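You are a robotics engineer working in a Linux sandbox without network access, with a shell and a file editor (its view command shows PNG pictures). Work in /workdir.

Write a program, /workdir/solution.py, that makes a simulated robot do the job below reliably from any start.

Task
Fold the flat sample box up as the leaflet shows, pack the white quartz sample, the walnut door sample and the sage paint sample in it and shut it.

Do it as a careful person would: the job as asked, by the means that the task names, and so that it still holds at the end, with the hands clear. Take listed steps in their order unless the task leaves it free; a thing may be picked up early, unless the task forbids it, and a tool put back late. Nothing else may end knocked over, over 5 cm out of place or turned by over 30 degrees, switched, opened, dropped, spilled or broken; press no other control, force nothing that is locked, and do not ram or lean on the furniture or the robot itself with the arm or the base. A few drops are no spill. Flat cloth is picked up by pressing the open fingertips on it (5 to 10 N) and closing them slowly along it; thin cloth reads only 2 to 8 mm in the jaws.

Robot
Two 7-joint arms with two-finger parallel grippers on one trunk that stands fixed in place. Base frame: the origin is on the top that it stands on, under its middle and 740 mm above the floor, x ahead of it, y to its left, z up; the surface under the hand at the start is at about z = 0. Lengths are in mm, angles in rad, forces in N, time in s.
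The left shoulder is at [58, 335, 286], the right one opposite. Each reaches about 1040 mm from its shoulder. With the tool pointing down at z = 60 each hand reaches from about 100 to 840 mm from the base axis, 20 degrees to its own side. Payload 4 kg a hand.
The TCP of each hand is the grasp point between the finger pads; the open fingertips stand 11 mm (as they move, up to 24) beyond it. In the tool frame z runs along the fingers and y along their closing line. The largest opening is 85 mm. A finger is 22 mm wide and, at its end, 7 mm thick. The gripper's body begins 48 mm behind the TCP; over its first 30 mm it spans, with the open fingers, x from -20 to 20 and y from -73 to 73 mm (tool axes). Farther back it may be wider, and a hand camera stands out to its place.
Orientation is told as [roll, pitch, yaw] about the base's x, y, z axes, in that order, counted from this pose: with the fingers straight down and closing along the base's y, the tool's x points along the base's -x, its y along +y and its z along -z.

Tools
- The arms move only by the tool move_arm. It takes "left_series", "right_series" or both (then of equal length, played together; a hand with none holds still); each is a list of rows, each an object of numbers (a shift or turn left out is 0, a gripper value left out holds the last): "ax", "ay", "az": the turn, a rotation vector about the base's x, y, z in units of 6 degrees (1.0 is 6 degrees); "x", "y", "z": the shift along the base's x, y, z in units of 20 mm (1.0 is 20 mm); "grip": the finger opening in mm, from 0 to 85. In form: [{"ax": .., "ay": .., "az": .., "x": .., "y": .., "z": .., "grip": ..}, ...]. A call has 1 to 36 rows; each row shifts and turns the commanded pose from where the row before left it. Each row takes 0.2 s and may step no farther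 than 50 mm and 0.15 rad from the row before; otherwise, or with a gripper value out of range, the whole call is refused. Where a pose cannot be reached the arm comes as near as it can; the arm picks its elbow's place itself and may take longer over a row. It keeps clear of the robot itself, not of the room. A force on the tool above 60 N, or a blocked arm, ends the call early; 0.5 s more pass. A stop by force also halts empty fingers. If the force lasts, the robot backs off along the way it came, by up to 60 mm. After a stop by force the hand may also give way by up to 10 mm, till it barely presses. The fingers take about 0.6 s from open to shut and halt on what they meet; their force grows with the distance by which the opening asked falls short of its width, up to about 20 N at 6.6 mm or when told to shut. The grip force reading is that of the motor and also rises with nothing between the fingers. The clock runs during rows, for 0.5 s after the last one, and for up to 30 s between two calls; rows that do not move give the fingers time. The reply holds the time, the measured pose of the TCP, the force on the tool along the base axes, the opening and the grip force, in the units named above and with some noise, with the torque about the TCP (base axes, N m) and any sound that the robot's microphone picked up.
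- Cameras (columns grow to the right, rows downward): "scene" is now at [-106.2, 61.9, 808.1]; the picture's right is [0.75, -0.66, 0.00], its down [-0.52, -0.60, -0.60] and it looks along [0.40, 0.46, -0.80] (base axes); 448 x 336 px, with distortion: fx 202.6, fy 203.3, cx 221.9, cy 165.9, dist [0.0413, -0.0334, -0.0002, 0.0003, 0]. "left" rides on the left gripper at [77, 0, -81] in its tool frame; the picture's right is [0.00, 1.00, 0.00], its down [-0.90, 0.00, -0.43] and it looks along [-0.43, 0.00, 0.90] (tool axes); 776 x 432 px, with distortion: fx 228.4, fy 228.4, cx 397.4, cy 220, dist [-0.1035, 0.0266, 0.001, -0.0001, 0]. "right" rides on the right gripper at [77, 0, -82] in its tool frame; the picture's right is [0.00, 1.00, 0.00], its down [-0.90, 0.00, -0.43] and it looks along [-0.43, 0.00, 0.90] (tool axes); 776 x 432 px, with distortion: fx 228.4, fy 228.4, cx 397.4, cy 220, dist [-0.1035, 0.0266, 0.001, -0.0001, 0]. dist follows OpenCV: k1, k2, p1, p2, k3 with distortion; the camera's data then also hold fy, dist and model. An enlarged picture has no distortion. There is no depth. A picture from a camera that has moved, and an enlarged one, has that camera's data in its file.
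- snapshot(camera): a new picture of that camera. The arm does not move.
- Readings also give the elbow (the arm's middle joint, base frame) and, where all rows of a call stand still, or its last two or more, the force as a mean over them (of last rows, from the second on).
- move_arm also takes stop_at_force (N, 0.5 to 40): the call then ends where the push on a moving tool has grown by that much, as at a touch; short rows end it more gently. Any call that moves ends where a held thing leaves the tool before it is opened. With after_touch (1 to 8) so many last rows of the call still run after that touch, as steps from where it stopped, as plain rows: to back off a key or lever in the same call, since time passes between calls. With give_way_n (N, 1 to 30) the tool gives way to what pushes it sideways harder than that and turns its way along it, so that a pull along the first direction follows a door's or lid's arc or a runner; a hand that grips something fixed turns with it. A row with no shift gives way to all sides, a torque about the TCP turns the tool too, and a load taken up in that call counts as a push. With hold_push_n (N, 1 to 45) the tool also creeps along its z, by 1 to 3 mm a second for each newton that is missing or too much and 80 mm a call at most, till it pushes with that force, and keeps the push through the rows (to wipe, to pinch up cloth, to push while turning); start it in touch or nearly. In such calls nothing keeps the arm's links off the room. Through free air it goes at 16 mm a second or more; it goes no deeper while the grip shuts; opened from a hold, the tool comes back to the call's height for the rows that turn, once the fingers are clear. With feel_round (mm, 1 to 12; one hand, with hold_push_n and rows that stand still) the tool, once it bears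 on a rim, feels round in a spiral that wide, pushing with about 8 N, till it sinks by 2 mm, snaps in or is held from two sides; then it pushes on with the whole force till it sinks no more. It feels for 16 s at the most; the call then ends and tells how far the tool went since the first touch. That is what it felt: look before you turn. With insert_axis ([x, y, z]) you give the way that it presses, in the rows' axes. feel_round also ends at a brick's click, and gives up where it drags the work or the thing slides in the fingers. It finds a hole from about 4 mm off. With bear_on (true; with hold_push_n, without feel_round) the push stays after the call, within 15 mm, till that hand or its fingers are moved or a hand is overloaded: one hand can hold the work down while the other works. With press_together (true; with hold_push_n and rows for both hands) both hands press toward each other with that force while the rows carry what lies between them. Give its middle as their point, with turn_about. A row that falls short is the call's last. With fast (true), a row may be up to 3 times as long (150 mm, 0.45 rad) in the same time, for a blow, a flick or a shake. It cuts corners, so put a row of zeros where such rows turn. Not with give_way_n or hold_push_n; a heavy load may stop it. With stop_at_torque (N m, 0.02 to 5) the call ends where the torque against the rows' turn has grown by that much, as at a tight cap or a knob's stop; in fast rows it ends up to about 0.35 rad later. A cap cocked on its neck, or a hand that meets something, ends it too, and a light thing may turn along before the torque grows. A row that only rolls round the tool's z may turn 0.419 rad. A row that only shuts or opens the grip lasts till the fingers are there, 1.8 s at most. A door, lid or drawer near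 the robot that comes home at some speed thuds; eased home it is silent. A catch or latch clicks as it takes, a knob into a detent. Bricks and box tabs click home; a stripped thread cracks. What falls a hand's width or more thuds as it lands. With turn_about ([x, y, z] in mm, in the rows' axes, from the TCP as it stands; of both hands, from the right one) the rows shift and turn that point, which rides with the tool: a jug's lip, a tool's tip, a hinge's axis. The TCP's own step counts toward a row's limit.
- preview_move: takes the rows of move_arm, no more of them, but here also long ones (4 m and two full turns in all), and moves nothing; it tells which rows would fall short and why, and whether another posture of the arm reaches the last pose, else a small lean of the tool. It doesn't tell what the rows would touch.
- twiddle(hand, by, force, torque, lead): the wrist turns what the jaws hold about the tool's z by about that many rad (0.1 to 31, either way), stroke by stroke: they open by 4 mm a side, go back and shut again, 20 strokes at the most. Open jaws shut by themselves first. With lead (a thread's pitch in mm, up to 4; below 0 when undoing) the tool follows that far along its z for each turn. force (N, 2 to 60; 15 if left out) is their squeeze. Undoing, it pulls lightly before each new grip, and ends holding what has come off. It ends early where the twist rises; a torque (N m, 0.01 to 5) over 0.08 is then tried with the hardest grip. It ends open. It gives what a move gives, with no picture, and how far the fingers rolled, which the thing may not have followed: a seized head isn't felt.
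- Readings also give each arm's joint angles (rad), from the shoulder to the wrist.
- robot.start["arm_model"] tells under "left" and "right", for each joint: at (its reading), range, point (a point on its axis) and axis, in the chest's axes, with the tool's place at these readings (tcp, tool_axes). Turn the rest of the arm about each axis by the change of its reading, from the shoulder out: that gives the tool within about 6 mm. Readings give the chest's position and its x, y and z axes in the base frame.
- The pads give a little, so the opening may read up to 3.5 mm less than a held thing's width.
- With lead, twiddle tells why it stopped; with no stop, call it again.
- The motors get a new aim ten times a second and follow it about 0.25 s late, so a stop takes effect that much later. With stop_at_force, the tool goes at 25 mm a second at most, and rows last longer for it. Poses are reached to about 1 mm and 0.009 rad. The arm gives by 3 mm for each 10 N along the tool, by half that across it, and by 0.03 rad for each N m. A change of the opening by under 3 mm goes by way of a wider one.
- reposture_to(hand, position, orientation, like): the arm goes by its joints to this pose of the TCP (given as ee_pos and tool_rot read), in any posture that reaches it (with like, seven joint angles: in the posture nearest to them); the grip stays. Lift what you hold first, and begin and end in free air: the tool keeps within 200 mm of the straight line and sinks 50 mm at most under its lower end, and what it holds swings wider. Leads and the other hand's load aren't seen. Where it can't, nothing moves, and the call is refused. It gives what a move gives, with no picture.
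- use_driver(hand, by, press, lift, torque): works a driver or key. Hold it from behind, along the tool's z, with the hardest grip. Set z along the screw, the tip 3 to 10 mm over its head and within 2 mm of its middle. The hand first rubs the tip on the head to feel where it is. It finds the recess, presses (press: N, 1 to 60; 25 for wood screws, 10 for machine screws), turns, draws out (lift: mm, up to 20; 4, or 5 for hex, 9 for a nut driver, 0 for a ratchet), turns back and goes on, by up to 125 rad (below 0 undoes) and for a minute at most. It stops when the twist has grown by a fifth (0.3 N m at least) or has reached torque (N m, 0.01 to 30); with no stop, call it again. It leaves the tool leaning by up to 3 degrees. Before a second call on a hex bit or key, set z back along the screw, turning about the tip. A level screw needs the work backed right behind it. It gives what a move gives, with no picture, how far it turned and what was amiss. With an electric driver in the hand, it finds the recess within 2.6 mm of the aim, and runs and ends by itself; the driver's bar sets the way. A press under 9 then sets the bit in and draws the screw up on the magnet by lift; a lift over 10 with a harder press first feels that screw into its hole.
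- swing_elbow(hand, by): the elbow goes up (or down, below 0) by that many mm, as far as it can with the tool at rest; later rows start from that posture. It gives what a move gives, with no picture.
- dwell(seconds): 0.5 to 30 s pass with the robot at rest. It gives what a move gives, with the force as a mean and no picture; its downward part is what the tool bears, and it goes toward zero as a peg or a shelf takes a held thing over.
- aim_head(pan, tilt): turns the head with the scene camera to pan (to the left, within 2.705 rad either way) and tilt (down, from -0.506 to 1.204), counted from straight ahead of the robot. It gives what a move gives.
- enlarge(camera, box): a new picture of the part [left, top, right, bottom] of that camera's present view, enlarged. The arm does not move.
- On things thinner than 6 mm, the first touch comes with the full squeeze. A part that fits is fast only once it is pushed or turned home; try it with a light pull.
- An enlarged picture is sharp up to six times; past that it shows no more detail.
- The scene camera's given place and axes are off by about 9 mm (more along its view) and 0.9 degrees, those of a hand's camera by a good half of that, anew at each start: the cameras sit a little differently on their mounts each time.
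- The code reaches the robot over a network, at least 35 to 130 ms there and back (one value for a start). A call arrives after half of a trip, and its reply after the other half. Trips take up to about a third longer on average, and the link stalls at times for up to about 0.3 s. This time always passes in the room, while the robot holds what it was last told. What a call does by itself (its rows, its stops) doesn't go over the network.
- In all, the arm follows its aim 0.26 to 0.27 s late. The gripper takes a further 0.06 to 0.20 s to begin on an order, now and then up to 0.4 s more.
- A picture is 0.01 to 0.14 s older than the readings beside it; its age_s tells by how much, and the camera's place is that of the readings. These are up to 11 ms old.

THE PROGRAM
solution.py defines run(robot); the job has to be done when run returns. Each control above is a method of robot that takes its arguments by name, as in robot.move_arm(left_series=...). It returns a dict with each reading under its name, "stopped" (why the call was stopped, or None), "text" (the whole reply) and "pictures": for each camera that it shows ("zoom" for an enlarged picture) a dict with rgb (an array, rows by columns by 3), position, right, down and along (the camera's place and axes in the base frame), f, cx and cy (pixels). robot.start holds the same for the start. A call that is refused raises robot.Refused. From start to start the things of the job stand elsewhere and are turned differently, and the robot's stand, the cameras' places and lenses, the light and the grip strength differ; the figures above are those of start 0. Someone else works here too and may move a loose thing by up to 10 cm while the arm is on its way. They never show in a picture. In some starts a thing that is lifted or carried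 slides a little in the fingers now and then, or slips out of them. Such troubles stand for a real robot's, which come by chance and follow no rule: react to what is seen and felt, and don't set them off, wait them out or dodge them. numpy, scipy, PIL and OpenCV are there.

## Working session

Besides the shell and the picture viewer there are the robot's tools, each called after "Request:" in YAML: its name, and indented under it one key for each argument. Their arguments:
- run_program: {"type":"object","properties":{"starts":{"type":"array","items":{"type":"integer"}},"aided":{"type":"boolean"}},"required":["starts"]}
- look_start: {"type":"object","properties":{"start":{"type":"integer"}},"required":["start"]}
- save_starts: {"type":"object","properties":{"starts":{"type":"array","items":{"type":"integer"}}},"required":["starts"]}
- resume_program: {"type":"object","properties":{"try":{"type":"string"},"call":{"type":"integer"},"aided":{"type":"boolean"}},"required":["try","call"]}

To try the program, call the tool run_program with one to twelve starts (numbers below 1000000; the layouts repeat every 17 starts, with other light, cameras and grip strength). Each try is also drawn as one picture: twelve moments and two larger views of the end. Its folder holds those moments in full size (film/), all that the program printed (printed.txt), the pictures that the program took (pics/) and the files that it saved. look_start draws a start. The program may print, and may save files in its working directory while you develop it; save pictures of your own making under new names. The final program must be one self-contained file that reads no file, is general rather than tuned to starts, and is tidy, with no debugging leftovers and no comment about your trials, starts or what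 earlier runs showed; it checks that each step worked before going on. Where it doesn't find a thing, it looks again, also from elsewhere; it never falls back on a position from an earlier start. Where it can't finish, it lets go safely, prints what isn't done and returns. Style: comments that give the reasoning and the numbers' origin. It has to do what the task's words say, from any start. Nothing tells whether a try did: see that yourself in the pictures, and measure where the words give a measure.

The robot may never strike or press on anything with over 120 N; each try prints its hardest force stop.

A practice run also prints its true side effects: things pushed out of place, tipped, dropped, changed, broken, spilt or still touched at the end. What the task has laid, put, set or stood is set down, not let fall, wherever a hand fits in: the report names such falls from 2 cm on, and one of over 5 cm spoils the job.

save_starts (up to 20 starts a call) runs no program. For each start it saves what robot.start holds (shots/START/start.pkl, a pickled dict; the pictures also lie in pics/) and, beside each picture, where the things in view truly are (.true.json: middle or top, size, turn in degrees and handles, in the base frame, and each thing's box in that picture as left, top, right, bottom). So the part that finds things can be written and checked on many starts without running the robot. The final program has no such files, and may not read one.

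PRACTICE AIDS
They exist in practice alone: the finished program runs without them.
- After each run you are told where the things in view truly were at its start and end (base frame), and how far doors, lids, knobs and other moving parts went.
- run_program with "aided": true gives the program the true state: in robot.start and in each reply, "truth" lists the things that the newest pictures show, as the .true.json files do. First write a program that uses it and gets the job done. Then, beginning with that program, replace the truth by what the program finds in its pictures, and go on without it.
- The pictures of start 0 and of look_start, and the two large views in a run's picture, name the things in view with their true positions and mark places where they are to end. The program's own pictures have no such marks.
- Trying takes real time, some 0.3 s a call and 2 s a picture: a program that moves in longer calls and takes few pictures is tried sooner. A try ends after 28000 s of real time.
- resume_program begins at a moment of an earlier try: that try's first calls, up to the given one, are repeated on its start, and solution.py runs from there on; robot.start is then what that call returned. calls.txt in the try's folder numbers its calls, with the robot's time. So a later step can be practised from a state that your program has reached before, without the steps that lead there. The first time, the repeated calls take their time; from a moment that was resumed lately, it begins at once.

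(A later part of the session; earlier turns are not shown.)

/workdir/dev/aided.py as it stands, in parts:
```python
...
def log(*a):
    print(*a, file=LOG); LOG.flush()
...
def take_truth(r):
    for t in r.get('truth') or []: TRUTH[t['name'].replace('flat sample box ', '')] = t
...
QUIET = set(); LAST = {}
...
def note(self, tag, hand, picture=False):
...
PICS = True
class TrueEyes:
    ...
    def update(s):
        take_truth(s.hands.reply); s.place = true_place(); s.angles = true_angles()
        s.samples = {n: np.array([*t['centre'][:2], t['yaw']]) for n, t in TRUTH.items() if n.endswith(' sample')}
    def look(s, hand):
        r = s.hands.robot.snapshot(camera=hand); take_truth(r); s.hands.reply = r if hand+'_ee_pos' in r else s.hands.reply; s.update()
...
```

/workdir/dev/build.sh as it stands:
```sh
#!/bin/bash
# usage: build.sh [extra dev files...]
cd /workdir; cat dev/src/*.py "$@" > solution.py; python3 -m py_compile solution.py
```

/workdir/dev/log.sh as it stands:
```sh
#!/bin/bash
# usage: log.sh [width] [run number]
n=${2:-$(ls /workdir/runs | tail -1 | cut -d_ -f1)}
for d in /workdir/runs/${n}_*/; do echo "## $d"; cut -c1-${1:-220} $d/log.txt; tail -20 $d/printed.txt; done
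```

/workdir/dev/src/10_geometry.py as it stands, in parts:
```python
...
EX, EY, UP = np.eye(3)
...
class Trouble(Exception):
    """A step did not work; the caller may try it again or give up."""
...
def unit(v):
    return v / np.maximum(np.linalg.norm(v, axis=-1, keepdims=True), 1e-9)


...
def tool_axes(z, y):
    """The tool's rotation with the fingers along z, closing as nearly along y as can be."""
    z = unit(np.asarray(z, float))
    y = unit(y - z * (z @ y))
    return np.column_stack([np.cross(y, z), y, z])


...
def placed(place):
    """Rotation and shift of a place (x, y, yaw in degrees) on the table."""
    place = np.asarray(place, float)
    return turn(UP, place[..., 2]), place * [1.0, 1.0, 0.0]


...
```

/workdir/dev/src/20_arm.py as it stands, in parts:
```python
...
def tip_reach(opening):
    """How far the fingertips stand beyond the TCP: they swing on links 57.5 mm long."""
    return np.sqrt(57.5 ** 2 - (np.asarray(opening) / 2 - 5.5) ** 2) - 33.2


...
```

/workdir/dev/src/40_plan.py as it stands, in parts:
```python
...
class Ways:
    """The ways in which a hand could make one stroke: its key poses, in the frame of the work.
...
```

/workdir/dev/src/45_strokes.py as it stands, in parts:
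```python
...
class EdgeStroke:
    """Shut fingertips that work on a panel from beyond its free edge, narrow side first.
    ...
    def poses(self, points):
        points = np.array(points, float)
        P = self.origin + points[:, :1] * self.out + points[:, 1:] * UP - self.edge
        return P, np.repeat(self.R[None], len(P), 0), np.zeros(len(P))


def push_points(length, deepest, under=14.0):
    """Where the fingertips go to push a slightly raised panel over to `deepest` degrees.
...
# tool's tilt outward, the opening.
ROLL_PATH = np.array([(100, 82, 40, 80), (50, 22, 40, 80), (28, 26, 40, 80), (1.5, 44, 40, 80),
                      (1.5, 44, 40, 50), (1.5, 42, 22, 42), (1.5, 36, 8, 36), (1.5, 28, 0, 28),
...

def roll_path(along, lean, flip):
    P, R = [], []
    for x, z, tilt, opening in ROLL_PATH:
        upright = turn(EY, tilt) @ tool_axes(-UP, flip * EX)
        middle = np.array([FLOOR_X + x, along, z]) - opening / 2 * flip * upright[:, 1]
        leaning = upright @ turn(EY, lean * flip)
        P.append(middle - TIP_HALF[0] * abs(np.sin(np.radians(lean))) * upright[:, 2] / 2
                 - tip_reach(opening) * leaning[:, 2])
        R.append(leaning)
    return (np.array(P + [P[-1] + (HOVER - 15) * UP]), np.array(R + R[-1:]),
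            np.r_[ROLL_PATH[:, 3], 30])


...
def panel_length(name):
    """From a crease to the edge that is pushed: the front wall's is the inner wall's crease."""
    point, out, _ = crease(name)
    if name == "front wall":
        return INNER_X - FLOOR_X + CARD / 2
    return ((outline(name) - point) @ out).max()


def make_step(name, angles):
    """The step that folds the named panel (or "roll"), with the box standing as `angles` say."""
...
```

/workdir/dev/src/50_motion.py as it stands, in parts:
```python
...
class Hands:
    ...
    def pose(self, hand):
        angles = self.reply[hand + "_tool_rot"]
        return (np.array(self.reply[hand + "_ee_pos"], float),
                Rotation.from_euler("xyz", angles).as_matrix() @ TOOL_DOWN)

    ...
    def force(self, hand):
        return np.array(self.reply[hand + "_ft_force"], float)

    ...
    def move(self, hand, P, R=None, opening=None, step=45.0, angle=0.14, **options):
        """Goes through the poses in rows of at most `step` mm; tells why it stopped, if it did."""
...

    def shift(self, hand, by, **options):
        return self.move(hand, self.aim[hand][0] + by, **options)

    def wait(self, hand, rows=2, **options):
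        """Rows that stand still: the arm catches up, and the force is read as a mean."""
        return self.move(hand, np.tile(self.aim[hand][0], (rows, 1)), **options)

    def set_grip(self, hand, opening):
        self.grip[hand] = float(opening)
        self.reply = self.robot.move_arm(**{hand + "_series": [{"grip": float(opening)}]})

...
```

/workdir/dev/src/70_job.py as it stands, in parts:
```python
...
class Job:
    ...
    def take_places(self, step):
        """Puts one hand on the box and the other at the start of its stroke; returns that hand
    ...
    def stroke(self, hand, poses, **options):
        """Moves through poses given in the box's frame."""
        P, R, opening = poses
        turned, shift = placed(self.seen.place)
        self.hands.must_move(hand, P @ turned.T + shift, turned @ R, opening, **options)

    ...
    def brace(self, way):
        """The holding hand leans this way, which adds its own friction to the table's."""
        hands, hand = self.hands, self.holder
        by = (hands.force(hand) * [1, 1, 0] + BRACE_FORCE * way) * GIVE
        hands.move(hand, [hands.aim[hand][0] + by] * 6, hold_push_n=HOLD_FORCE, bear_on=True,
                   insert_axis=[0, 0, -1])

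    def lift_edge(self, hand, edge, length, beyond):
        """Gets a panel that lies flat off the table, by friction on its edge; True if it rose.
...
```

Request:
run_program:
  starts: [9]
  aided: true

```text
start 9: the program ran to its end; ended at 290 s after 149 calls; force stops 0; side effects: sample box is still touched; sample box front is still touched; sample box roll is still touched; sample box inner is still touched; picture: runs/028_start9/film.png
truly, at the start (base frame, mm): flat sample box middle [312.0, 362.0, 2.0], turned 108.0 degrees; white quartz sample middle [632.0, 616.0, 10.0], turned -45.0 degrees; flat sample box inside top [310.0, 361.0, 3.0], turned 108.0 degrees; walnut door sample middle [423.0, 663.0, 10.0], turned 16.0 degrees; sage paint sample middle [600.0, 354.0, 10.0], turned -135.0 degrees; sample box leaflet middle [364.0, 30.0, 133.0], turned -142.0 degrees; flat sample box right front ear middle [392.0, 511.0, 2.0], turned to -0.0 degrees (shut 90.0, open 0.0); flat sample box wall top middle [456.0, 408.0, 2.0], turned to -0.0 degrees (shut 90.0, open 0.0); flat sample box front wall middle [428.0, 399.0, 2.0], turned to -0.0 degrees (shut 90.0, open 0.0); flat sample box inner wall middle [483.0, 417.0, 2.0], turned to 0.0 degrees (shut 90.0, open 0.0); flat sample box right side middle [276.0, 473.0, 2.0], turned to 0.0 degrees (shut 90.0, open 0.0); flat sample box left front ear middle [465.0, 288.0, 2.0], turned to -0.0 degrees (shut 90.0, open 0.0); flat sample box left side middle [348.0, 250.0, 2.0], turned to 0.0 degrees (shut 90.0, open 0.0); flat sample box left back ear middle [233.0, 213.0, 2.0], turned to 0.0 degrees (shut 90.0, open 0.0); flat sample box right back ear middle [160.0, 435.0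, 2.0], turned to 0.0 degrees (shut 90.0, open 0.0); flat sample box back wall middle [196.0, 324.0, 2.0], turned to -0.0 degrees (shut 90.0, open 0.0)
truly, at the end (base frame, mm): flat sample box middle [325.0, 374.0, 27.0], turned 105.0 degrees; white quartz sample middle [632.0, 616.0, 10.0], turned -45.0 degrees; flat sample box inside top [323.0, 373.0, 28.0], turned 105.0 degrees; walnut door sample middle [423.0, 663.0, 10.0], turned 16.0 degrees; sage paint sample middle [600.0, 354.0, 10.0], turned -135.0 degrees; flat sample box inner wall middle [395.0, 392.0, 100.0], turned to 119.8 degrees (shut 90.0, open 0.0); flat sample box wall top middle [417.0, 397.0, 108.0], turned to -1.7 degrees (shut 90.0, open 0.0); flat sample box front wall middle [416.0, 397.0, 79.0], turned to 72.3 degrees (shut 90.0, open 0.0); flat sample box left back ear middle [242.0, 286.0, 26.0], turned to 79.1 degrees (shut 90.0, open 0.0); flat sample box left side middle [341.0, 283.0, 52.0], turned to 89.1 degrees (shut 90.0, open 0.0); flat sample box right front ear middle [390.0, 455.0, 78.0], turned to 88.3 degrees (shut 90.0, open 0.0); flat sample box left front ear middle [421.0, 334.0, 78.0], turned to 88.3 degrees (shut 90.0, open 0.0); flat sample box back wall middle [210.0, 344.0, 1.0], turned to 15.8 degrees (shut 90.0, open 0.0); flat sample box right back ear middle [209.0, 410.0, 26.0], turned to 77.4 degrees (shut 90.0, open 0.0); flat sample box right side middle [295.0, 461.0, 52.0], turned to 89.0 degrees (shut 90.0, open 0.0); flat sample box lid middle [96.0, 314.0, 2.0], turned to -0.2 degrees (shut 90.0, open 0.0)
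truly, parts that move: flat sample box right front ear turns from 90 (shut) to 0 (open) degrees: -0 at the start, -78.9 to 152.9 on the way, 88.3 at the end; flat sample box wall top turns from 90 (shut) to 0 (open) degrees: -0 at the start, -11.1 to 25 on the way, -1.7 at the end; flat sample box front wall turns from 90 (shut) to 0 (open) degrees: -0 at the start, -0.3 to 88.5 on the way, 72.3 at the end; flat sample box inner wall turns from 90 (shut) to 0 (open) degrees: 0 at the start, 0 to 154.8 on the way, 119.8 at the end; flat sample box right side turns from 90 (shut) to 0 (open) degrees: 0 at the start, 0 to 161.5 on the way, 89 at the end; flat sample box left front ear turns from 90 (shut) to 0 (open) degrees: -0 at the start, -78.8 to 152.4 on the way, 88.3 at the end; flat sample box left side turns from 90 (shut) to 0 (open) degrees: 0 at the start, 0 to 161.6 on the way, 89.1 at the end; flat sample box left back ear turns from 90 (shut) to 0 (open) degrees: 0 at the start, -76 to 155.9 on the way, 79.1 at the end
```

```bash
cd /workdir; dev/log.sh 200
```

```text
## /workdir/runs/028_start9/
== left side
   47 deepest r tip=-49,-70,24 e=1,-3,12 F=-5,-12,18 w=0 oF=0,10,44  lbe=-20 lfe=-20 ls=145 box=[312. 363.  17.]t0
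   49 creased r tip=-49,-65,14 e=0,0,0 F=-10,-12,33 w=0 oF=0,10,42  lbe=-76 lfe=-79 ls=162
   51 done r tip=-52,-101,85 e=0,0,0 F=-1,0,0 w=0 oF=-1,8,43  lbe=-38 lfe=-38 ls=86
== right side
  102 deepest l tip=50,71,21 e=0,4,11 F=-4,8,26 w=0 oF=-2,-10,44  llw=0 rbe=-23 rfe=-23 rs=146 box=[316. 364.  16.]t0
  104 creased l tip=50,67,13 e=0,0,0 F=-5,-1,35 w=0 oF=-2,-10,45  rbe=-79 rfe=-79 rs=162 box=[316. 365.  16.]t0
  106 done l tip=50,99,95 e=0,0,0 F=0,0,0 w=0 oF=-2,-10,44  rbe=-38 rfe=-38 rs=85
== left front ear
  117 deepest l tip=64,-66,28 e=0,0,0 F=1,1,0 w=0 oF=-1,-9,44  lfe=152 ls=82
  119 done l tip=110,-56,79 e=0,1,1 F=0,0,1 w=0 oF=-1,-8,44  lfe=77
== left back ear
  153 deepest r tip=-63,-69,25 e=1,-1,0 F=-1,1,0 w=0 oF=-4,0,44  fw=0 lbe=156 ls=78 box=[314. 362.  15.]t0
  155 done r tip=-109,-58,78 e=0,0,0 F=0,1,0 w=0 oF=-5,0,44  lbe=79 ls=77
== right front ear
  180 deepest l tip=65,65,25 e=1,0,0 F=2,-1,-1 w=0 oF=-6,-8,41  rfe=153 rs=82 box=[317. 368.  15.]t0
  182 done l tip=110,57,78 e=0,0,0 F=0,-1,0 w=0 oF=-6,-9,42  rfe=77
== right back ear
  195 deepest l tip=-67,60,29 e=0,0,0 F=-1,1,0 w=0 oF=-4,-7,42  rbe=153 rs=77 box=[317. 369.  15.]t0
  197 done l tip=-117,59,78 e=0,0,0 F=-1,0,0 w=0 oF=-4,-7,41  rbe=77 rs=74
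== inner wall
  229 deepest l tip=136,1,12 e=2,1,2 F=3,1,4 w=0 oF=-7,-3,44  iw=154 lfe=80 rfe=78 wt=10 box=[316. 370.  15.]t0
  231 creased l tip=134,1,5 e=0,0,0 F=-8,1,34 w=0 oF=-7,-4,43  iw=155 lfe=77 rfe=77 wt=25
  233 done l tip=164,-1,93 e=0,0,0 F=1,0,-1 w=0 oF=-6,-4,44  fw=0 iw=86 ls=76 wt=10
== front wall
  261 deepest l tip=114,-1,47 e=2,-1,0 F=4,0,1 w=0 oF=-7,-2,43  fw=84 iw=78 lfe=91 rfe=96 wt=9 box=[316. 370.  16.]t0
  263 done l tip=141,-1,107 e=-1,-1,-1 F=1,0,1 w=0 oF=-8,-1,43  fw=40 lfe=77 rfe=77 rs=75
== roll
  270 roll 0 l tip=166,0,109 e=0,0,1 F=0,0,0 w=80 oF=-7,0,43  
  273 roll 1 l tip=116,1,48 e=0,1,0 F=0,0,-1 w=80 oF=-7,-2,44  
  274 roll 2 l tip=94,0,52 e=0,0,0 F=1,-1,0 w=80 oF=-7,-1,42  fw=46
  276 roll 3 l tip=69,0,70 e=1,0,0 F=3,1,-2 w=80 oF=-7,0,42  fw=88 iw=77 lfe=91 ls=77 rfe=95 rs=76 wt=8
  277 roll 4 l tip=79,0,62 e=0,1,1 F=2,0,0 w=51 oF=-8,0,44  iw=76 lfe=89 ls=78 rfe=90 rs=77
  280 roll 5 l tip=82,-1,51 e=2,-1,0 F=6,-1,-1 w=51 oF=-7,-1,43  fw=80 iw=105 lfe=88 rfe=88 rs=78 wt=-11
  281 roll 6 l tip=76,-1,46 e=-4,0,5 F=-5,0,15 w=50 oF=-6,-1,43  fw=87 lfe=99 ls=81 rfe=99 rs=81 wt=-6 box=[317. 370.  16.]t0
  283 roll 7 l tip=80,0,40 e=-4,0,10 F=-7,-1,24 w=50 oF=-6,0,43  fw=84 iw=103 lfe=95 rfe=95 wt=-0
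  284 roll 8 l tip=83,0,25 e=-6,0,0 F=-8,-1,3 w=47 oF=-6,0,42  fw=83 iw=123 lfe=89 ls=88 lid=-1 rfe=89 rs=88
  285 roll 9 l tip=83,0,23 e=-10,0,1 F=-13,-3,6 w=45 oF=-6,0,43  iw=124 box=[317. 371.  16.]t0
  286 squeezed l tip=83,0,22 e=-9,0,0 F=-13,-2,3 w=45 oF=-5,0,42  bw=1 iw=126 ls=89 rs=89
  288 opened l tip=83,0,22 e=-9,0,0 F=0,0,0 w=45 oF=-5,0,42  wt=-1 box=[318. 371.  16.]t0
  289 done l tip=82,-1,76 e=-10,-1,-10 F=-10,-2,-20 w=46 oF=1,3,45  bw=16 fw=72 iw=120 lfe=88 lid=-0 rfe=88 wt=-2 box=[325. 374.  15.]t16
```

```bash
cd /workdir && tail -22 runs/028_start9/calls.txt | cut -c1-120; python3 - <<'EOF'
p='dev/src/45_strokes.py'; s=open(p).read()
a=s.index('ROLL_PATH = '); b=s.index('def roll_path')
s=s[:a]+'''ROLL_PATH = np.array([(100, 82, 40, 80), (50, 22, 40, 80), (28, 26, 40, 80), (0, 46, 40, 80),
                      (0, 46, 40, 33), (0, 42, 25, 27), (0, 37, 10, 22), (0.5, 32, 0, 16),
                      (1.5, 24, 0, 10)], float)


'''+s[b:]
open(p,'w').write(s)
EOF
```

```text
128 255.4 s move_arm
129 256.9 s move_arm
130 261.3 s move_arm
131 263.0 s move_arm
132 267.7 s move_arm
133 268.8 s reposture_to
134 269.0 s snapshot
135 269.8 s move_arm
136 273.0 s move_arm
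137 274.4 s move_arm
138 276.1 s move_arm
139 277.4 s move_arm
140 279.7 s move_arm
141 281.4 s move_arm
142 282.6 s move_arm
143 284.2 s move_arm
144 285.3 s move_arm
145 286.2 s move_arm
146 287.5 s move_arm
147 289.4 s move_arm
148 289.6 s snapshot
149 289.7 s snapshot
```

```bash
cd /workdir && cat > dev/run3.py <<'EOF'
Eyes = TrueEyes
START = 9; QUIET = set(); PICS=False
def run(robot):
    job = Job(robot); hands=job.hands
    job.holder='right'; hands.grip={'left':0,'right':0}
    job.seen.look('right'); job.seen.look('left')
    try:
        hand, choice = job.take_places(make_step("roll", job.seen.angles))
        log(choice)
        P, R, opening = roll_path(*choice)
        for k in range(len(P) - 1):
            job.stroke(hand, (P[k:k + 1], R[k:k + 1], opening[k:k + 1]), step=7.0 if k>1 else 15., angle=0.06)
            job.note(f"roll {k}", hand, True)
        hands.set_grip(hand, 0)
        job.note("squeezed", hand, True)
        take_truth(robot.snapshot(camera='right'))
        hands.shift(hand, -6*UP, step=2.0)
        job.note("down", hand, True)
        hands.shift(hand, -6*UP, step=2.0)
        job.note("down", hand, True)
        take_truth(robot.snapshot(camera='right'))
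        hands.set_grip(hand, 24)
        job.note("opened", hand)
        job.stroke(hand, (P[-1:], R[-1:], opening[-1:]), step=20.0)
        job.note("done", hand, True)
    except Trouble as t:
        log('TROUBLE', t); job.note('trouble', 'left')
    robot.snapshot(camera='left')
EOF
dev/build.sh dev/truthroom.py dev/aided.py dev/run3.py
```

```text
(no output)
```

Request:
resume_program:
  try: "028_start9"
  call: 131
  aided: true

```text
start 9: the program ran to its end; ended at 281 s after 13 calls; force stops 0; side effects: sample box is still touched; sample box front is still touched; sample box inner is still touched; picture: runs/029_start9/film.png
truly, at the start (base frame, mm): flat sample box middle [312.0, 362.0, 2.0], turned 108.0 degrees; white quartz sample middle [632.0, 616.0, 10.0], turned -45.0 degrees; flat sample box inside top [310.0, 361.0, 3.0], turned 108.0 degrees; walnut door sample middle [423.0, 663.0, 10.0], turned 16.0 degrees; sage paint sample middle [600.0, 354.0, 10.0], turned -135.0 degrees; sample box leaflet middle [364.0, 30.0, 133.0], turned -142.0 degrees; flat sample box right front ear middle [392.0, 511.0, 2.0], turned to -0.0 degrees (shut 90.0, open 0.0); flat sample box wall top middle [456.0, 408.0, 2.0], turned to -0.0 degrees (shut 90.0, open 0.0); flat sample box front wall middle [428.0, 399.0, 2.0], turned to -0.0 degrees (shut 90.0, open 0.0); flat sample box inner wall middle [483.0, 417.0, 2.0], turned to 0.0 degrees (shut 90.0, open 0.0); flat sample box right side middle [276.0, 473.0, 2.0], turned to 0.0 degrees (shut 90.0, open 0.0); flat sample box left front ear middle [465.0, 288.0, 2.0], turned to -0.0 degrees (shut 90.0, open 0.0); flat sample box left side middle [348.0, 250.0, 2.0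], turned to 0.0 degrees (shut 90.0, open 0.0); flat sample box left back ear middle [233.0, 213.0, 2.0], turned to 0.0 degrees (shut 90.0, open 0.0); flat sample box right back ear middle [160.0, 435.0, 2.0], turned to 0.0 degrees (shut 90.0, open 0.0); flat sample box back wall middle [196.0, 324.0, 2.0], turned to -0.0 degrees (shut 90.0, open 0.0)
truly, at the end (base frame, mm): flat sample box middle [316.0, 370.0, 1.0], turned 105.0 degrees; white quartz sample middle [632.0, 616.0, 10.0], turned -45.0 degrees; flat sample box inside top [315.0, 370.0, 3.0], turned 105.0 degrees; walnut door sample middle [423.0, 663.0, 10.0], turned 16.0 degrees; sage paint sample middle [600.0, 354.0, 10.0], turned -135.0 degrees; flat sample box wall top middle [408.0, 396.0, 56.0], turned to 6.3 degrees (shut 90.0, open 0.0); flat sample box inner wall middle [384.0, 389.0, 56.0], turned to 90.9 degrees (shut 90.0, open 0.0); flat sample box front wall middle [409.0, 396.0, 27.0], turned to 90.6 degrees (shut 90.0, open 0.0); flat sample box left back ear middle [240.0, 278.0, 32.0], turned to 79.4 degrees (shut 90.0, open 0.0); flat sample box left side middle [342.0, 277.0, 27.0], turned to 79.0 degrees (shut 90.0, open 0.0); flat sample box left front ear middle [424.0, 330.0, 32.0], turned to 91.0 degrees (shut 90.0, open 0.0); flat sample box right front ear middle [388.0, 460.0, 32.0], turned to 91.0 degrees (shut 90.0, open 0.0); flat sample box back wall middle [198.0, 338.0, 2.0], turned to 0.5 degrees (shut 90.0, open 0.0); flat sample box right back ear middle [202.0, 410.0, 32.0], turned to 77.5 degrees (shut 90.0, open 0.0); flat sample box right side middle [291.0, 463.0, 27.0], turned to 79.0 degrees (shut 90.0, open 0.0); flat sample box lid middle [86.0, 306.0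, 2.0], turned to -0.5 degrees (shut 90.0, open 0.0)
truly, parts that move: flat sample box right front ear turns from 90 (shut) to 0 (open) degrees: -0 at the start, -78.8 to 153.6 on the way, 91 at the end; flat sample box wall top turns from 90 (shut) to 0 (open) degrees: -0 at the start, -0.6 to 25 on the way, 6.3 at the end; flat sample box front wall turns from 90 (shut) to 0 (open) degrees: -0 at the start, -0.3 to 90.6 on the way, 90.6 at the end; flat sample box inner wall turns from 90 (shut) to 0 (open) degrees: 0 at the start, 0 to 154.8 on the way, 90.9 at the end; flat sample box right side turns from 90 (shut) to 0 (open) degrees: 0 at the start, 0 to 161.5 on the way, 79 at the end; flat sample box left front ear turns from 90 (shut) to 0 (open) degrees: -0 at the start, -78.8 to 152 on the way, 91 at the end; flat sample box left side turns from 90 (shut) to 0 (open) degrees: 0 at the start, 0 to 161.7 on the way, 79 at the end; flat sample box left back ear turns from 90 (shut) to 0 (open) degrees: 0 at the start, -76.6 to 155.5 on the way, 79.4 at the end
```

```bash
cd /workdir; dev/log.sh 240
```

```text
## /workdir/runs/029_start9/
(0, 0, -1)
  271 roll 0 l tip=166,-1,108 e=0,-1,0 F=0,0,0 w=80 oF=-7,0,42  fw=40 iw=78 lbe=79 lfe=77 ls=76 rbe=78 rfe=77 rs=74 wt=9 box=[316. 370.  15.]t0
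  273 roll 1 l tip=117,0,48 e=1,0,1 F=0,-1,1 w=80 oF=-7,-1,43  
  274 roll 2 l tip=95,0,52 e=1,0,1 F=0,0,1 w=80 oF=-8,-1,42  fw=45
  276 roll 3 l tip=67,0,72 e=1,0,0 F=3,1,-2 w=80 oF=-7,-1,42  fw=88 iw=76 lfe=92 ls=77 rfe=96 rs=76 wt=8
  278 roll 4 l tip=86,0,58 e=2,0,1 F=2,0,1 w=33 oF=-7,0,42  lfe=89 rfe=90 rs=77
  279 roll 5 l tip=86,0,53 e=1,0,5 F=0,0,8 w=29 oF=-6,0,43  fw=89 iw=88 ls=78 rfe=89 rs=78 wt=5
TROUBLE the left hand was stopped: stopped in row 4 (left hand): the held thing left the tool; the commanded pose is now the measured one
  281 trouble l tip=86,0,53 e=0,0,0 F=2,0,3 w=24 oF=-6,-1,42 ['stopped in row 4 (left hand): the held thing left the tool; the commanded pose is now the measured one'] fw=91 iw=91 lfe=91 ls=79 rfe=91 rs=79 wt=6
```

```bash
cd /workdir && python3 - <<'EOF'
p='dev/src/50_motion.py'; s=open(p).read()
s=s.replace('''    def shift(self, hand, by, **options):''','''    def work(self, hand, P, R, opening, **options):
        """Goes through poses in which card may come and go between the fingers.

        The robot stops when it does, as if it had dropped something; the path then goes on.
        """
        for k in range(len(P)):
            for _ in range(6):
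                why = self.move(hand, P[k], R[k], opening[k], **options)
                if not why or "left the tool" not in why:
                    break
            if why:
                raise Trouble(f"the {hand} hand was stopped: {why}")

    def shift(self, hand, by, **options):''')
open(p,'w').write(s)
p='dev/run3.py'; s=open(p).read()
s=s.replace('''            job.stroke(hand, (P[k:k + 1], R[k:k + 1], opening[k:k + 1]), step=7.0 if k>1 else 15., angle=0.06)
''','''            turned, shift = placed(job.seen.place)
            hands.work(hand, P[k:k+1] @ turned.T + shift, turned @ R[k:k+1], opening[k:k + 1], step=7.0 if k>1 else 15., angle=0.06)
            if k>3: job.note(f"roll {k}", hand, True); hands.wait(hand, 3)
''')
s=s.replace("job.stroke(hand, (P[-1:], R[-1:], opening[-1:]), step=20.0)","hands.work(hand, P[-1:] @ turned.T + shift, turned @ R[-1:], opening[-1:], step=20.0)")
open(p,'w').write(s)
EOF
dev/build.sh dev/truthroom.py dev/aided.py dev/run3.py
```

```text
(no output)
```

Request:
resume_program:
  try: "028_start9"
  call: 131
  aided: true

```text
start 9: the program ran to its end; ended at 298 s after 27 calls; force stops 0; side effects: sample box is still touched; picture: runs/030_start9/film.png
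truly, at the start (base frame, mm): flat sample box middle [312.0, 362.0, 2.0], turned 108.0 degrees; white quartz sample middle [632.0, 616.0, 10.0], turned -45.0 degrees; flat sample box inside top [310.0, 361.0, 3.0], turned 108.0 degrees; walnut door sample middle [423.0, 663.0, 10.0], turned 16.0 degrees; sage paint sample middle [600.0, 354.0, 10.0], turned -135.0 degrees; sample box leaflet middle [364.0, 30.0, 133.0], turned -142.0 degrees; flat sample box right front ear middle [392.0, 511.0, 2.0], turned to -0.0 degrees (shut 90.0, open 0.0); flat sample box wall top middle [456.0, 408.0, 2.0], turned to -0.0 degrees (shut 90.0, open 0.0); flat sample box front wall middle [428.0, 399.0, 2.0], turned to -0.0 degrees (shut 90.0, open 0.0); flat sample box inner wall middle [483.0, 417.0, 2.0], turned to 0.0 degrees (shut 90.0, open 0.0); flat sample box right side middle [276.0, 473.0, 2.0], turned to 0.0 degrees (shut 90.0, open 0.0); flat sample box left front ear middle [465.0, 288.0, 2.0], turned to -0.0 degrees (shut 90.0, open 0.0); flat sample box left side middle [348.0, 250.0, 2.0], turned to 0.0 degrees (shut 90.0, open 0.0); flat sample box left back ear middle [233.0, 213.0, 2.0], turned to 0.0 degrees (shut 90.0, open 0.0); flat sample box right back ear middle [160.0, 435.0, 2.0], turned to 0.0 degrees (shut 90.0, open 0.0); flat sample box back wall middle [196.0, 324.0, 2.0], turned to -0.0 degrees (shut 90.0, open 0.0)
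truly, at the end (base frame, mm): flat sample box middle [317.0, 371.0, 1.0], turned 105.0 degrees; white quartz sample middle [632.0, 616.0, 10.0], turned -45.0 degrees; flat sample box inside top [315.0, 370.0, 3.0], turned 105.0 degrees; walnut door sample middle [423.0, 663.0, 10.0], turned 16.0 degrees; sage paint sample middle [600.0, 354.0, 10.0], turned -135.0 degrees; flat sample box left back ear middle [240.0, 281.0, 29.0], turned to 79.4 degrees (shut 90.0, open 0.0); flat sample box inner wall middle [419.0, 399.0, 53.0], turned to 86.8 degrees (shut 90.0, open 0.0); flat sample box left side middle [342.0, 281.0, 27.0], turned to 86.2 degrees (shut 90.0, open 0.0); flat sample box wall top middle [442.0, 405.0, 44.0], turned to 29.2 degrees (shut 90.0, open 0.0); flat sample box back wall middle [199.0, 338.0, 2.0], turned to 0.5 degrees (shut 90.0, open 0.0); flat sample box front wall middle [426.0, 401.0, 21.0], turned to 50.0 degrees (shut 90.0, open 0.0); flat sample box left front ear middle [427.0, 334.0, 29.0], turned to 84.0 degrees (shut 90.0, open 0.0); flat sample box right front ear middle [393.0, 459.0, 29.0], turned to 83.3 degrees (shut 90.0, open 0.0); flat sample box right back ear middle [204.0, 407.0, 29.0], turned to 77.5 degrees (shut 90.0, open 0.0); flat sample box right side middle [292.0, 461.0, 27.0], turned to 85.3 degrees (shut 90.0, open 0.0); flat sample box lid middle [86.0, 307.0, 2.0], turned to -0.5 degrees (shut 90.0, open 0.0)
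truly, parts that move: flat sample box right front ear turns from 90 (shut) to 0 (open) degrees: -0 at the start, -0 to 94.9 on the way, 83.3 at the end; flat sample box wall top turns from 90 (shut) to 0 (open) degrees: -0 at the start, -0 to 59.7 on the way, 29.2 at the end; flat sample box front wall turns from 90 (shut) to 0 (open) degrees: -0 at the start, -0 to 90.5 on the way, 50 at the end; flat sample box inner wall turns from 90 (shut) to 0 (open) degrees: 0 at the start, 0 to 123.9 on the way, 86.8 at the end; flat sample box right side turns from 90 (shut) to 0 (open) degrees: 0 at the start, 0 to 87.8 on the way, 85.3 at the end; flat sample box left front ear turns from 90 (shut) to 0 (open) degrees: -0 at the start, -0 to 91 on the way, 84 at the end; flat sample box left side turns from 90 (shut) to 0 (open) degrees: 0 at the start, 0 to 87.8 on the way, 86.2 at the end; flat sample box left back ear turns from 90 (shut) to 0 (open) degrees: 0 at the start, 0 to 79.4 on the way, 79.4 at the end
```

```bash
cd /workdir; dev/log.sh 240
```

```text
## /workdir/runs/030_start9/
(0, 0, -1)
  271 roll 0 l tip=167,0,108 e=1,0,1 F=0,0,0 w=80 oF=-7,-1,42  fw=40 iw=78 lbe=79 lfe=77 ls=76 rbe=78 rfe=77 rs=74 wt=9 box=[316. 370.  15.]t0
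  273 roll 1 l tip=117,0,49 e=1,0,1 F=0,0,1 w=80 oF=-7,-1,43  
  274 roll 2 l tip=95,0,52 e=1,0,1 F=1,0,-1 w=80 oF=-7,-1,42  fw=45
  276 roll 3 l tip=68,0,72 e=2,0,0 F=3,0,-3 w=80 oF=-7,0,42  fw=88 iw=76 lfe=91 ls=77 rfe=95 rs=76 wt=8
  277 roll 4 l tip=86,0,58 e=2,1,1 F=3,0,1 w=33 oF=-7,0,42  fw=89 rfe=92 rs=77
  279 roll 4 l tip=85,0,57 e=2,0,1 F=2,0,1 w=33 oF=-7,-1,43  
  280 roll 5 l tip=86,0,53 e=1,0,5 F=2,1,10 w=30 oF=-7,-1,42  fw=88 iw=87 lfe=89 ls=78 rfe=90 rs=78 wt=5
  282 roll 5 l tip=86,0,53 e=1,0,5 F=2,0,9 w=29 oF=-7,-1,42  iw=88
  283 roll 6 l tip=86,0,52 e=0,0,13 F=-5,-1,29 w=26 oF=-6,-1,42  fw=89 iw=100 lfe=90 ls=80 rs=80 wt=3
  284 roll 6 l tip=86,0,47 e=0,0,8 F=-2,1,17 w=26 oF=-6,-1,43  fw=90 iw=105 ls=81 rs=81 wt=8
  286 roll 7 l tip=87,0,45 e=-2,0,13 F=-8,0,33 w=24 oF=-6,0,42  iw=109 ls=82 rs=82 wt=15
  287 roll 7 l tip=88,0,43 e=-1,0,11 F=-7,-1,26 w=23 oF=-7,0,42  iw=113 ls=83 rs=83 wt=16 box=[317. 370.  15.]t0
  289 roll 8 l tip=89,0,38 e=-4,0,14 F=-10,2,37 w=21 oF=-6,0,43  fw=89 iw=115 ls=85 rs=85 wt=26
  290 roll 8 l tip=91,0,35 e=-2,0,11 F=-8,0,28 w=18 oF=-6,-1,42  fw=90 iw=117 ls=86 rs=86 wt=35
  291 squeezed l tip=93,0,31 e=0,0,7 F=-3,-1,17 w=12 oF=-6,-1,43  iw=124 ls=87 rs=87 wt=48 box=[317. 370.  16.]t0
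  293 down l tip=94,0,30 e=1,0,12 F=-4,-1,28 w=9 oF=-6,0,43  iw=121 ls=88 rs=88 wt=58 box=[317. 371.  16.]t0
  294 down l tip=94,0,25 e=1,0,13 F=-4,-1,29 w=9 oF=-5,0,42  iw=120 wt=60
  296 opened l tip=93,0,26 e=0,0,13 F=-2,0,0 w=24 oF=-5,0,43  iw=118 wt=43
  297 done l tip=93,0,89 e=0,0,1 F=-1,1,0 w=30 oF=-5,0,43  fw=50 iw=87 lfe=84 ls=86 rs=85 wt=29 box=[317. 371.  15.]t0
```

```bash
cd /workdir && cat > dev/run3.py <<'EOF'
Eyes = TrueEyes
START = 9; QUIET = set(); PICS=False
def seat_path(side, flip):
    c = unit(np.array([-0.175, side*1.0, 0.25]))
    R = tool_axes(-UP + c*c[2], flip*c)
    pts = np.array([(166, 80), (160, 31), (138, 33), (120, 39), (109.5, 43), (109.5, 32), (109.5, 80)], float)
    low = np.c_[pts[:,0], np.full(len(pts), -side*44.), pts[:,1]]
    P = low + 46*c - tip_reach(85)*R[:,2]
    return P, np.repeat(R[None], len(P), 0), np.full(len(P), 85.)
def run(robot):
    job = Job(robot); hands=job.hands
    job.holder='right'; hands.grip={'left':0,'right':0}
    job.seen.look('right'); job.seen.look('left')
    try:
        hand, choice = job.take_places(make_step("roll", job.seen.angles))
        P, R, opening = roll_path(*choice)
        turned, shift = placed(job.seen.place)
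        hands.work(hand, P[:2] @ turned.T + shift, turned @ R[:2], opening[:2], step=15.)
        hands.work(hand, P[2:-1] @ turned.T + shift, turned @ R[2:-1], opening[2:-1], step=7.0, angle=0.06)
        hands.set_grip(hand, 0); hands.wait(hand, 8)
        job.note("squeezed", hand, True)
        hands.set_grip(hand, 24)
        hands.work(hand, P[-1:] @ turned.T + shift, turned @ R[-1:], opening[-1:], step=20.0)
        job.note("done", hand, True); job.seen.update()
        st = make_step("roll", job.seen.angles)
        st.work = Ways(seat_path, [(0,(s,f)) for s in (-1,1) for f in (-1,1)], room=-20)
        hand, choice = job.take_places(st); log(choice)
        P, R, opening = seat_path(*choice)
        turned, shift = placed(job.seen.place); P = P @ turned.T + shift; R = turned @ R
        for k in range(5):
            hands.work(hand, P[k:k+1], R[k:k+1], opening[k:k+1], step=8.); job.note(f"seat {k}", hand)
        for k in range(9):
            hands.work(hand, [hands.aim[hand][0]-3.5*UP], R[:1], opening[:1], step=2.); job.note(f"press {k}", hand)
            if hands.force(hand)[2] > 42: break
        take_truth(robot.snapshot(camera='right')); robot.snapshot(camera='left')
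        hands.work(hand, P[-1:], R[-1:], opening[-1:], step=8.); job.note("up", hand)
    except Trouble as t:
        log('TROUBLE', t); job.note('trouble', 'left')
    robot.snapshot(camera='left')
EOF
dev/build.sh dev/truthroom.py dev/aided.py dev/run3.py
```

```text
(no output)
```

Request:
resume_program:
  try: "028_start9"
  call: 131
  aided: true

```text
start 9: the program ran to its end; ended at 326 s after 47 calls; force stops 0; side effects: sample box is still touched; picture: runs/031_start9/film.png
truly, at the start (base frame, mm): flat sample box middle [312.0, 362.0, 2.0], turned 108.0 degrees; white quartz sample middle [632.0, 616.0, 10.0], turned -45.0 degrees; flat sample box inside top [310.0, 361.0, 3.0], turned 108.0 degrees; walnut door sample middle [423.0, 663.0, 10.0], turned 16.0 degrees; sage paint sample middle [600.0, 354.0, 10.0], turned -135.0 degrees; sample box leaflet middle [364.0, 30.0, 133.0], turned -142.0 degrees; flat sample box right front ear middle [392.0, 511.0, 2.0], turned to -0.0 degrees (shut 90.0, open 0.0); flat sample box wall top middle [456.0, 408.0, 2.0], turned to -0.0 degrees (shut 90.0, open 0.0); flat sample box front wall middle [428.0, 399.0, 2.0], turned to -0.0 degrees (shut 90.0, open 0.0); flat sample box inner wall middle [483.0, 417.0, 2.0], turned to 0.0 degrees (shut 90.0, open 0.0); flat sample box right side middle [276.0, 473.0, 2.0], turned to 0.0 degrees (shut 90.0, open 0.0); flat sample box left front ear middle [465.0, 288.0, 2.0], turned to -0.0 degrees (shut 90.0, open 0.0); flat sample box left side middle [348.0, 250.0, 2.0], turned to 0.0 degrees (shut 90.0, open 0.0); flat sample box left back ear middle [233.0, 213.0, 2.0], turned to 0.0 degrees (shut 90.0, open 0.0); flat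 sample box right back ear middle [160.0, 435.0, 2.0], turned to 0.0 degrees (shut 90.0, open 0.0); flat sample box back wall middle [196.0, 324.0, 2.0], turned to -0.0 degrees (shut 90.0, open 0.0)
truly, at the end (base frame, mm): flat sample box middle [320.0, 370.0, 1.0], turned 105.0 degrees; white quartz sample middle [632.0, 616.0, 10.0], turned -45.0 degrees; flat sample box inside top [318.0, 370.0, 3.0], turned 105.0 degrees; walnut door sample middle [423.0, 663.0, 10.0], turned 16.0 degrees; sage paint sample middle [600.0, 354.0, 10.0], turned -135.0 degrees; flat sample box inner wall middle [426.0, 399.0, 58.0], turned to 86.7 degrees (shut 90.0, open 0.0); flat sample box left back ear middle [242.0, 280.0, 30.0], turned to 79.3 degrees (shut 90.0, open 0.0); flat sample box wall top middle [446.0, 405.0, 44.0], turned to 16.6 degrees (shut 90.0, open 0.0); flat sample box left side middle [344.0, 279.0, 27.0], turned to 84.4 degrees (shut 90.0, open 0.0); flat sample box front wall middle [429.0, 400.0, 21.0], turned to 49.6 degrees (shut 90.0, open 0.0); flat sample box back wall middle [202.0, 338.0, 2.0], turned to 0.5 degrees (shut 90.0, open 0.0); flat sample box right front ear middle [396.0, 459.0, 30.0], turned to 82.1 degrees (shut 90.0, open 0.0); flat sample box left front ear middle [430.0, 333.0, 30.0], turned to 82.4 degrees (shut 90.0, open 0.0); flat sample box right back ear middle [206.0, 408.0, 30.0], turned to 77.4 degrees (shut 90.0, open 0.0); flat sample box right side middle [295.0, 461.0, 27.0], turned to 84.0 degrees (shut 90.0, open 0.0); flat sample box lid middle [89.0, 307.0, 2.0], turned to -0.6 degrees (shut 90.0, open 0.0)
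truly, parts that move: flat sample box right front ear turns from 90 (shut) to 0 (open) degrees: -0 at the start, -0 to 95 on the way, 82.1 at the end; flat sample box wall top turns from 90 (shut) to 0 (open) degrees: -0 at the start, -0 to 35.7 on the way, 16.6 at the end; flat sample box front wall turns from 90 (shut) to 0 (open) degrees: -0 at the start, -0 to 90 on the way, 49.6 at the end; flat sample box inner wall turns from 90 (shut) to 0 (open) degrees: 0 at the start, 0 to 119.6 on the way, 86.7 at the end; flat sample box right side turns from 90 (shut) to 0 (open) degrees: 0 at the start, 0 to 86.8 on the way, 84 at the end; flat sample box left front ear turns from 90 (shut) to 0 (open) degrees: -0 at the start, -0 to 90.5 on the way, 82.4 at the end; flat sample box left side turns from 90 (shut) to 0 (open) degrees: 0 at the start, 0 to 86.8 on the way, 84.4 at the end; flat sample box left back ear turns from 90 (shut) to 0 (open) degrees: 0 at the start, 0 to 79.4 on the way, 79.3 at the end
```

```bash
cd /workdir; dev/log.sh 240
```

```text
## /workdir/runs/031_start9/
  287 squeezed l tip=90,0,35 e=-2,0,11 F=-9,0,28 w=18 oF=-7,-1,42  fw=90 iw=116 lbe=79 lfe=90 ls=86 rbe=78 rfe=90 rs=86 wt=36 box=[317. 370.  15.]t0
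  291 done l tip=93,0,88 e=0,0,0 F=0,-1,1 w=31 oF=-6,0,42  fw=49 iw=87 lfe=84 lid=-1 rfe=83 rs=85 wt=17 box=[317. 371.  15.]t0
  292 let go r tip=-52,-59,20 e=0,0,0 F=0,-1,-2 w=0 oF=0,-1,0  lid=-0 rbe=77 box=[318. 364.  15.]t0
(-1, 1)
  308 seat 0 l tip=158,-1,90 e=-1,-1,-1 F=0,0,0 w=85 oF=-7,-10,42  fw=48 box=[319. 368.  15.]t0
  310 seat 1 l tip=152,-1,41 e=0,-1,-1 F=-1,0,0 w=85 oF=-7,-10,41  box=[320. 369.  15.]t0
  311 seat 2 l tip=131,0,44 e=0,0,0 F=1,0,2 w=85 oF=-6,-10,42  fw=59 iw=94 lfe=85 ls=85 rfe=85 rs=84 wt=18
  312 seat 3 l tip=112,-1,49 e=0,-1,-1 F=2,1,0 w=85 oF=-6,-9,40  fw=78 iw=87 lfe=88 ls=84 rfe=88 wt=17
  313 seat 4 l tip=103,-1,53 e=1,-1,-1 F=2,0,-1 w=85 oF=-7,-9,40  fw=89 lfe=90 rfe=90
  314 press 0 l tip=103,-1,51 e=1,-1,1 F=3,0,2 w=85 oF=-6,-8,40  fw=90
  315 press 1 l tip=103,0,49 e=1,-1,2 F=2,0,4 w=85 oF=-7,-9,40  fw=89
  316 press 2 l tip=103,-1,48 e=1,-1,5 F=2,0,11 w=86 oF=-6,-9,40  lfe=89 rfe=89 wt=18
  317 press 3 l tip=104,-2,48 e=2,-2,7 F=2,0,17 w=86 oF=-7,-9,42  fw=88 iw=91 wt=21
  318 press 4 l tip=105,-2,47 e=3,-2,10 F=2,-3,23 w=86 oF=-7,-10,42  fw=86 iw=94 wt=24
  320 press 5 l tip=105,-3,46 e=3,-3,13 F=1,-4,31 w=86 oF=-6,-10,42  iw=95
  321 press 6 l tip=104,-5,46 e=3,-4,16 F=0,-4,36 w=87 oF=-7,-9,41  wt=25
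  322 press 7 l tip=105,-5,46 e=3,-5,19 F=-1,-4,43 w=87 oF=-7,-10,42  iw=92 wt=27
  325 up l tip=101,0,90 e=-1,0,-1 F=0,0,1 w=85 oF=-6,-9,42  fw=50 iw=87 lfe=82 lid=-1 wt=17 box=[320. 370.  15.]t0
```

```bash
cd /workdir && grep -n "" runs/028_start9/calls.txt | sed -n 1,30p | cut -c1-60 | tr '\n' ';'; cat > dev/run4.py <<'EOF'
Eyes = TrueEyes
QUIET = {"lift", "edge", "let go", "released"}; PICS = False
def run(robot):
    job = Job(robot); hands = job.hands
    name = 'left side'
    step = make_step(name, job.seen.angles)
    hand, choice = job.take_places(step)
    edge = EdgeStroke(name, *choice); length = panel_length(name)
    points = push_points(length, 168)
    job.brace(placed(job.seen.place)[0] @ edge.out)
    any(job.lift_edge(hand, edge, length, 18) for _ in range(4))
    job.stroke(hand, edge.poses([(points[0][0], 12), points[0]]), step=15.0)
    x, z = points[-1]
    def fold(first, upto=None):
        job.stroke(hand, edge.poses(points[first:upto]), step=9.0)
    def release():
        job.stroke(hand, edge.poses([(x + 12, z + 30), (12, 62)]), step=15.0); job.note('rest', hand)
        job.stroke(hand, edge.poses([(22, 55), (22, 36)]), step=15.0)
    fold(0, -3); job.note('at', hand)
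    for secs in (0, 3, 10, 30):
        if secs: fold(7, -3); robot.dwell(seconds=secs); hands.wait(hand, 1); job.note(f'held {secs}', hand)
        release()
    for force, secs in ((34, 8), (45, 20)):
        fold(7); hands.wait(hand, 8, hold_push_n=force, insert_axis=[0, 0, -1], bear_on=True); job.note('pressed', hand)
        hands.reply = robot.dwell(seconds=secs); job.note(f'held {force} {secs}', hand); log('dwell', hands.force(hand))
        hands.aim[hand] = hands.pose(hand)
        release()
    hands.reply = robot.dwell(seconds=20); job.note('20 s later', hand)
    # reverse
    for to in (22, 36, 44):
        job.stroke(hand, edge.poses([(22, 70), (-42, 70), (-42, 36), (-22, 36), (to-22, 36 if to < 30 else 22 if to<40 else 12)]), step=12.0); job.note(f'reverse {to}', hand)
        job.stroke(hand, edge.poses([(-42, 40), (-42, 70)]), step=12.0); job.note('rest', hand)
EOF
dev/build.sh dev/truthroom.py dev/aided.py dev/run4.py
```

```text
1:1 1.7 s move_arm;2:2 4.4 s reposture_to;3:3 7.1 s reposture_to;4:4 7.2 s snapshot;5:5 8.8 s move_arm;6:6 9.9 s move_arm;7:7 12.2 s move_arm;8:8 15.7 s move_arm;9:9 17.3 s reposture_to;10:10 17.4 s snapshot;11:11 19.3 s move_arm;12:12 20.8 s move_arm;13:13 22.7 s move_arm;14:14 23.5 s move_arm;15:15 25.6 s move_arm;16:16 27.1 s move_arm;17:17 28.5 s move_arm;18:18 30.0 s move_arm;19:19 31.5 s move_arm;20:20 32.9 s move_arm;21:21 34.4 s move_arm;22:22 35.8 s move_arm;23:23 37.3 s move_arm;24:24 39.2 s move_arm;25:25 40.6 s move_arm;26:26 46.7 s move_arm;27:27 49.0 s move_arm;28:28 50.8 s move_arm;29:29 52.1 s move_arm;30:30 53.2 s move_arm;
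```

Request:
run_program:
  starts: [9]
  aided: true

```text
start 9: the program ran to its end; ended at 200 s after 60 calls; force stops 0; side effects: sample box is still touched; picture: runs/032_start9/film.png
truly, at the start (base frame, mm): flat sample box middle [312.0, 362.0, 2.0], turned 108.0 degrees; white quartz sample middle [632.0, 616.0, 10.0], turned -45.0 degrees; flat sample box inside top [310.0, 361.0, 3.0], turned 108.0 degrees; walnut door sample middle [423.0, 663.0, 10.0], turned 16.0 degrees; sage paint sample middle [600.0, 354.0, 10.0], turned -135.0 degrees; sample box leaflet middle [364.0, 30.0, 133.0], turned -142.0 degrees; flat sample box right front ear middle [392.0, 511.0, 2.0], turned to -0.0 degrees (shut 90.0, open 0.0); flat sample box wall top middle [456.0, 408.0, 2.0], turned to -0.0 degrees (shut 90.0, open 0.0); flat sample box front wall middle [428.0, 399.0, 2.0], turned to -0.0 degrees (shut 90.0, open 0.0); flat sample box inner wall middle [483.0, 417.0, 2.0], turned to 0.0 degrees (shut 90.0, open 0.0); flat sample box right side middle [276.0, 473.0, 2.0], turned to 0.0 degrees (shut 90.0, open 0.0); flat sample box left front ear middle [465.0, 288.0, 2.0], turned to -0.0 degrees (shut 90.0, open 0.0); flat sample box left side middle [348.0, 250.0, 2.0], turned to 0.0 degrees (shut 90.0, open 0.0); flat sample box left back ear middle [233.0, 213.0, 2.0], turned to 0.0 degrees (shut 90.0, open 0.0); flat sample box right back ear middle [160.0, 435.0, 2.0], turned to 0.0 degrees (shut 90.0, open 0.0); flat sample box back wall middle [196.0, 324.0, 2.0], turned to -0.0 degrees (shut 90.0, open 0.0)
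truly, at the end (base frame, mm): flat sample box middle [314.0, 350.0, 2.0], turned 108.0 degrees; flat sample box inside top [313.0, 349.0, 3.0], turned 108.0 degrees; walnut door sample middle [423.0, 663.0, 10.0], turned 16.0 degrees; sage paint sample middle [600.0, 354.0, 10.0], turned -135.0 degrees; flat sample box front wall middle [431.0, 387.0, 2.0], turned to 0.1 degrees (shut 90.0, open 0.0); flat sample box right side middle [279.0, 461.0, 2.0], turned to 1.0 degrees (shut 90.0, open 0.0); flat sample box left side middle [343.0, 259.0, 27.0], turned to 81.9 degrees (shut 90.0, open 0.0); flat sample box right front ear middle [395.0, 499.0, 2.0], turned to 0.1 degrees (shut 90.0, open 0.0); flat sample box wall top middle [458.0, 396.0, 2.0], turned to -0.0 degrees (shut 90.0, open 0.0); flat sample box left back ear middle [237.0, 209.0, 24.0], turned to -34.3 degrees (shut 90.0, open 0.0); flat sample box back wall middle [198.0, 313.0, 2.0], turned to 0.2 degrees (shut 90.0, open 0.0); flat sample box inner wall middle [485.0, 404.0, 2.0], turned to -0.0 degrees (shut 90.0, open 0.0); flat sample box left front ear middle [460.0, 279.0, 24.0], turned to -34.8 degrees (shut 90.0, open 0.0); flat sample box right back ear middle [163.0, 424.0, 2.0], turned to 0.5 degrees (shut 90.0, open 0.0); flat sample box lid middle [86.0, 277.0, 2.0], turned to -0.2 degrees (shut 90.0, open 0.0); flat sample box left lid wing middle [116.0, 174.0, 2.0], turned to -0.0 degrees (shut 90.0, open 0.0)
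truly, parts that move: flat sample box right front ear turns from 90 (shut) to 0 (open) degrees: -0 at the start, -0 to 0.1 on the way, 0.1 at the end; flat sample box wall top turns from 90 (shut) to 0 (open) degrees: -0 at the start, -0 to -0 on the way, -0 at the end; flat sample box front wall turns from 90 (shut) to 0 (open) degrees: -0 at the start, -0 to 0.1 on the way, 0.1 at the end; flat sample box inner wall turns from 90 (shut) to 0 (open) degrees: 0 at the start, 0 to 0 on the way, -0 at the end; flat sample box right side turns from 90 (shut) to 0 (open) degrees: 0 at the start, 0 to 1 on the way, 1 at the end; flat sample box left front ear turns from 90 (shut) to 0 (open) degrees: -0 at the start, -78.9 to -0 on the way, -34.8 at the end; flat sample box left side turns from 90 (shut) to 0 (open) degrees: 0 at the start, 0 to 162 on the way, 81.9 at the end; flat sample box left back ear turns from 90 (shut) to 0 (open) degrees: 0 at the start, -75.8 to 0.1 on the way, -34.3 at the end
```

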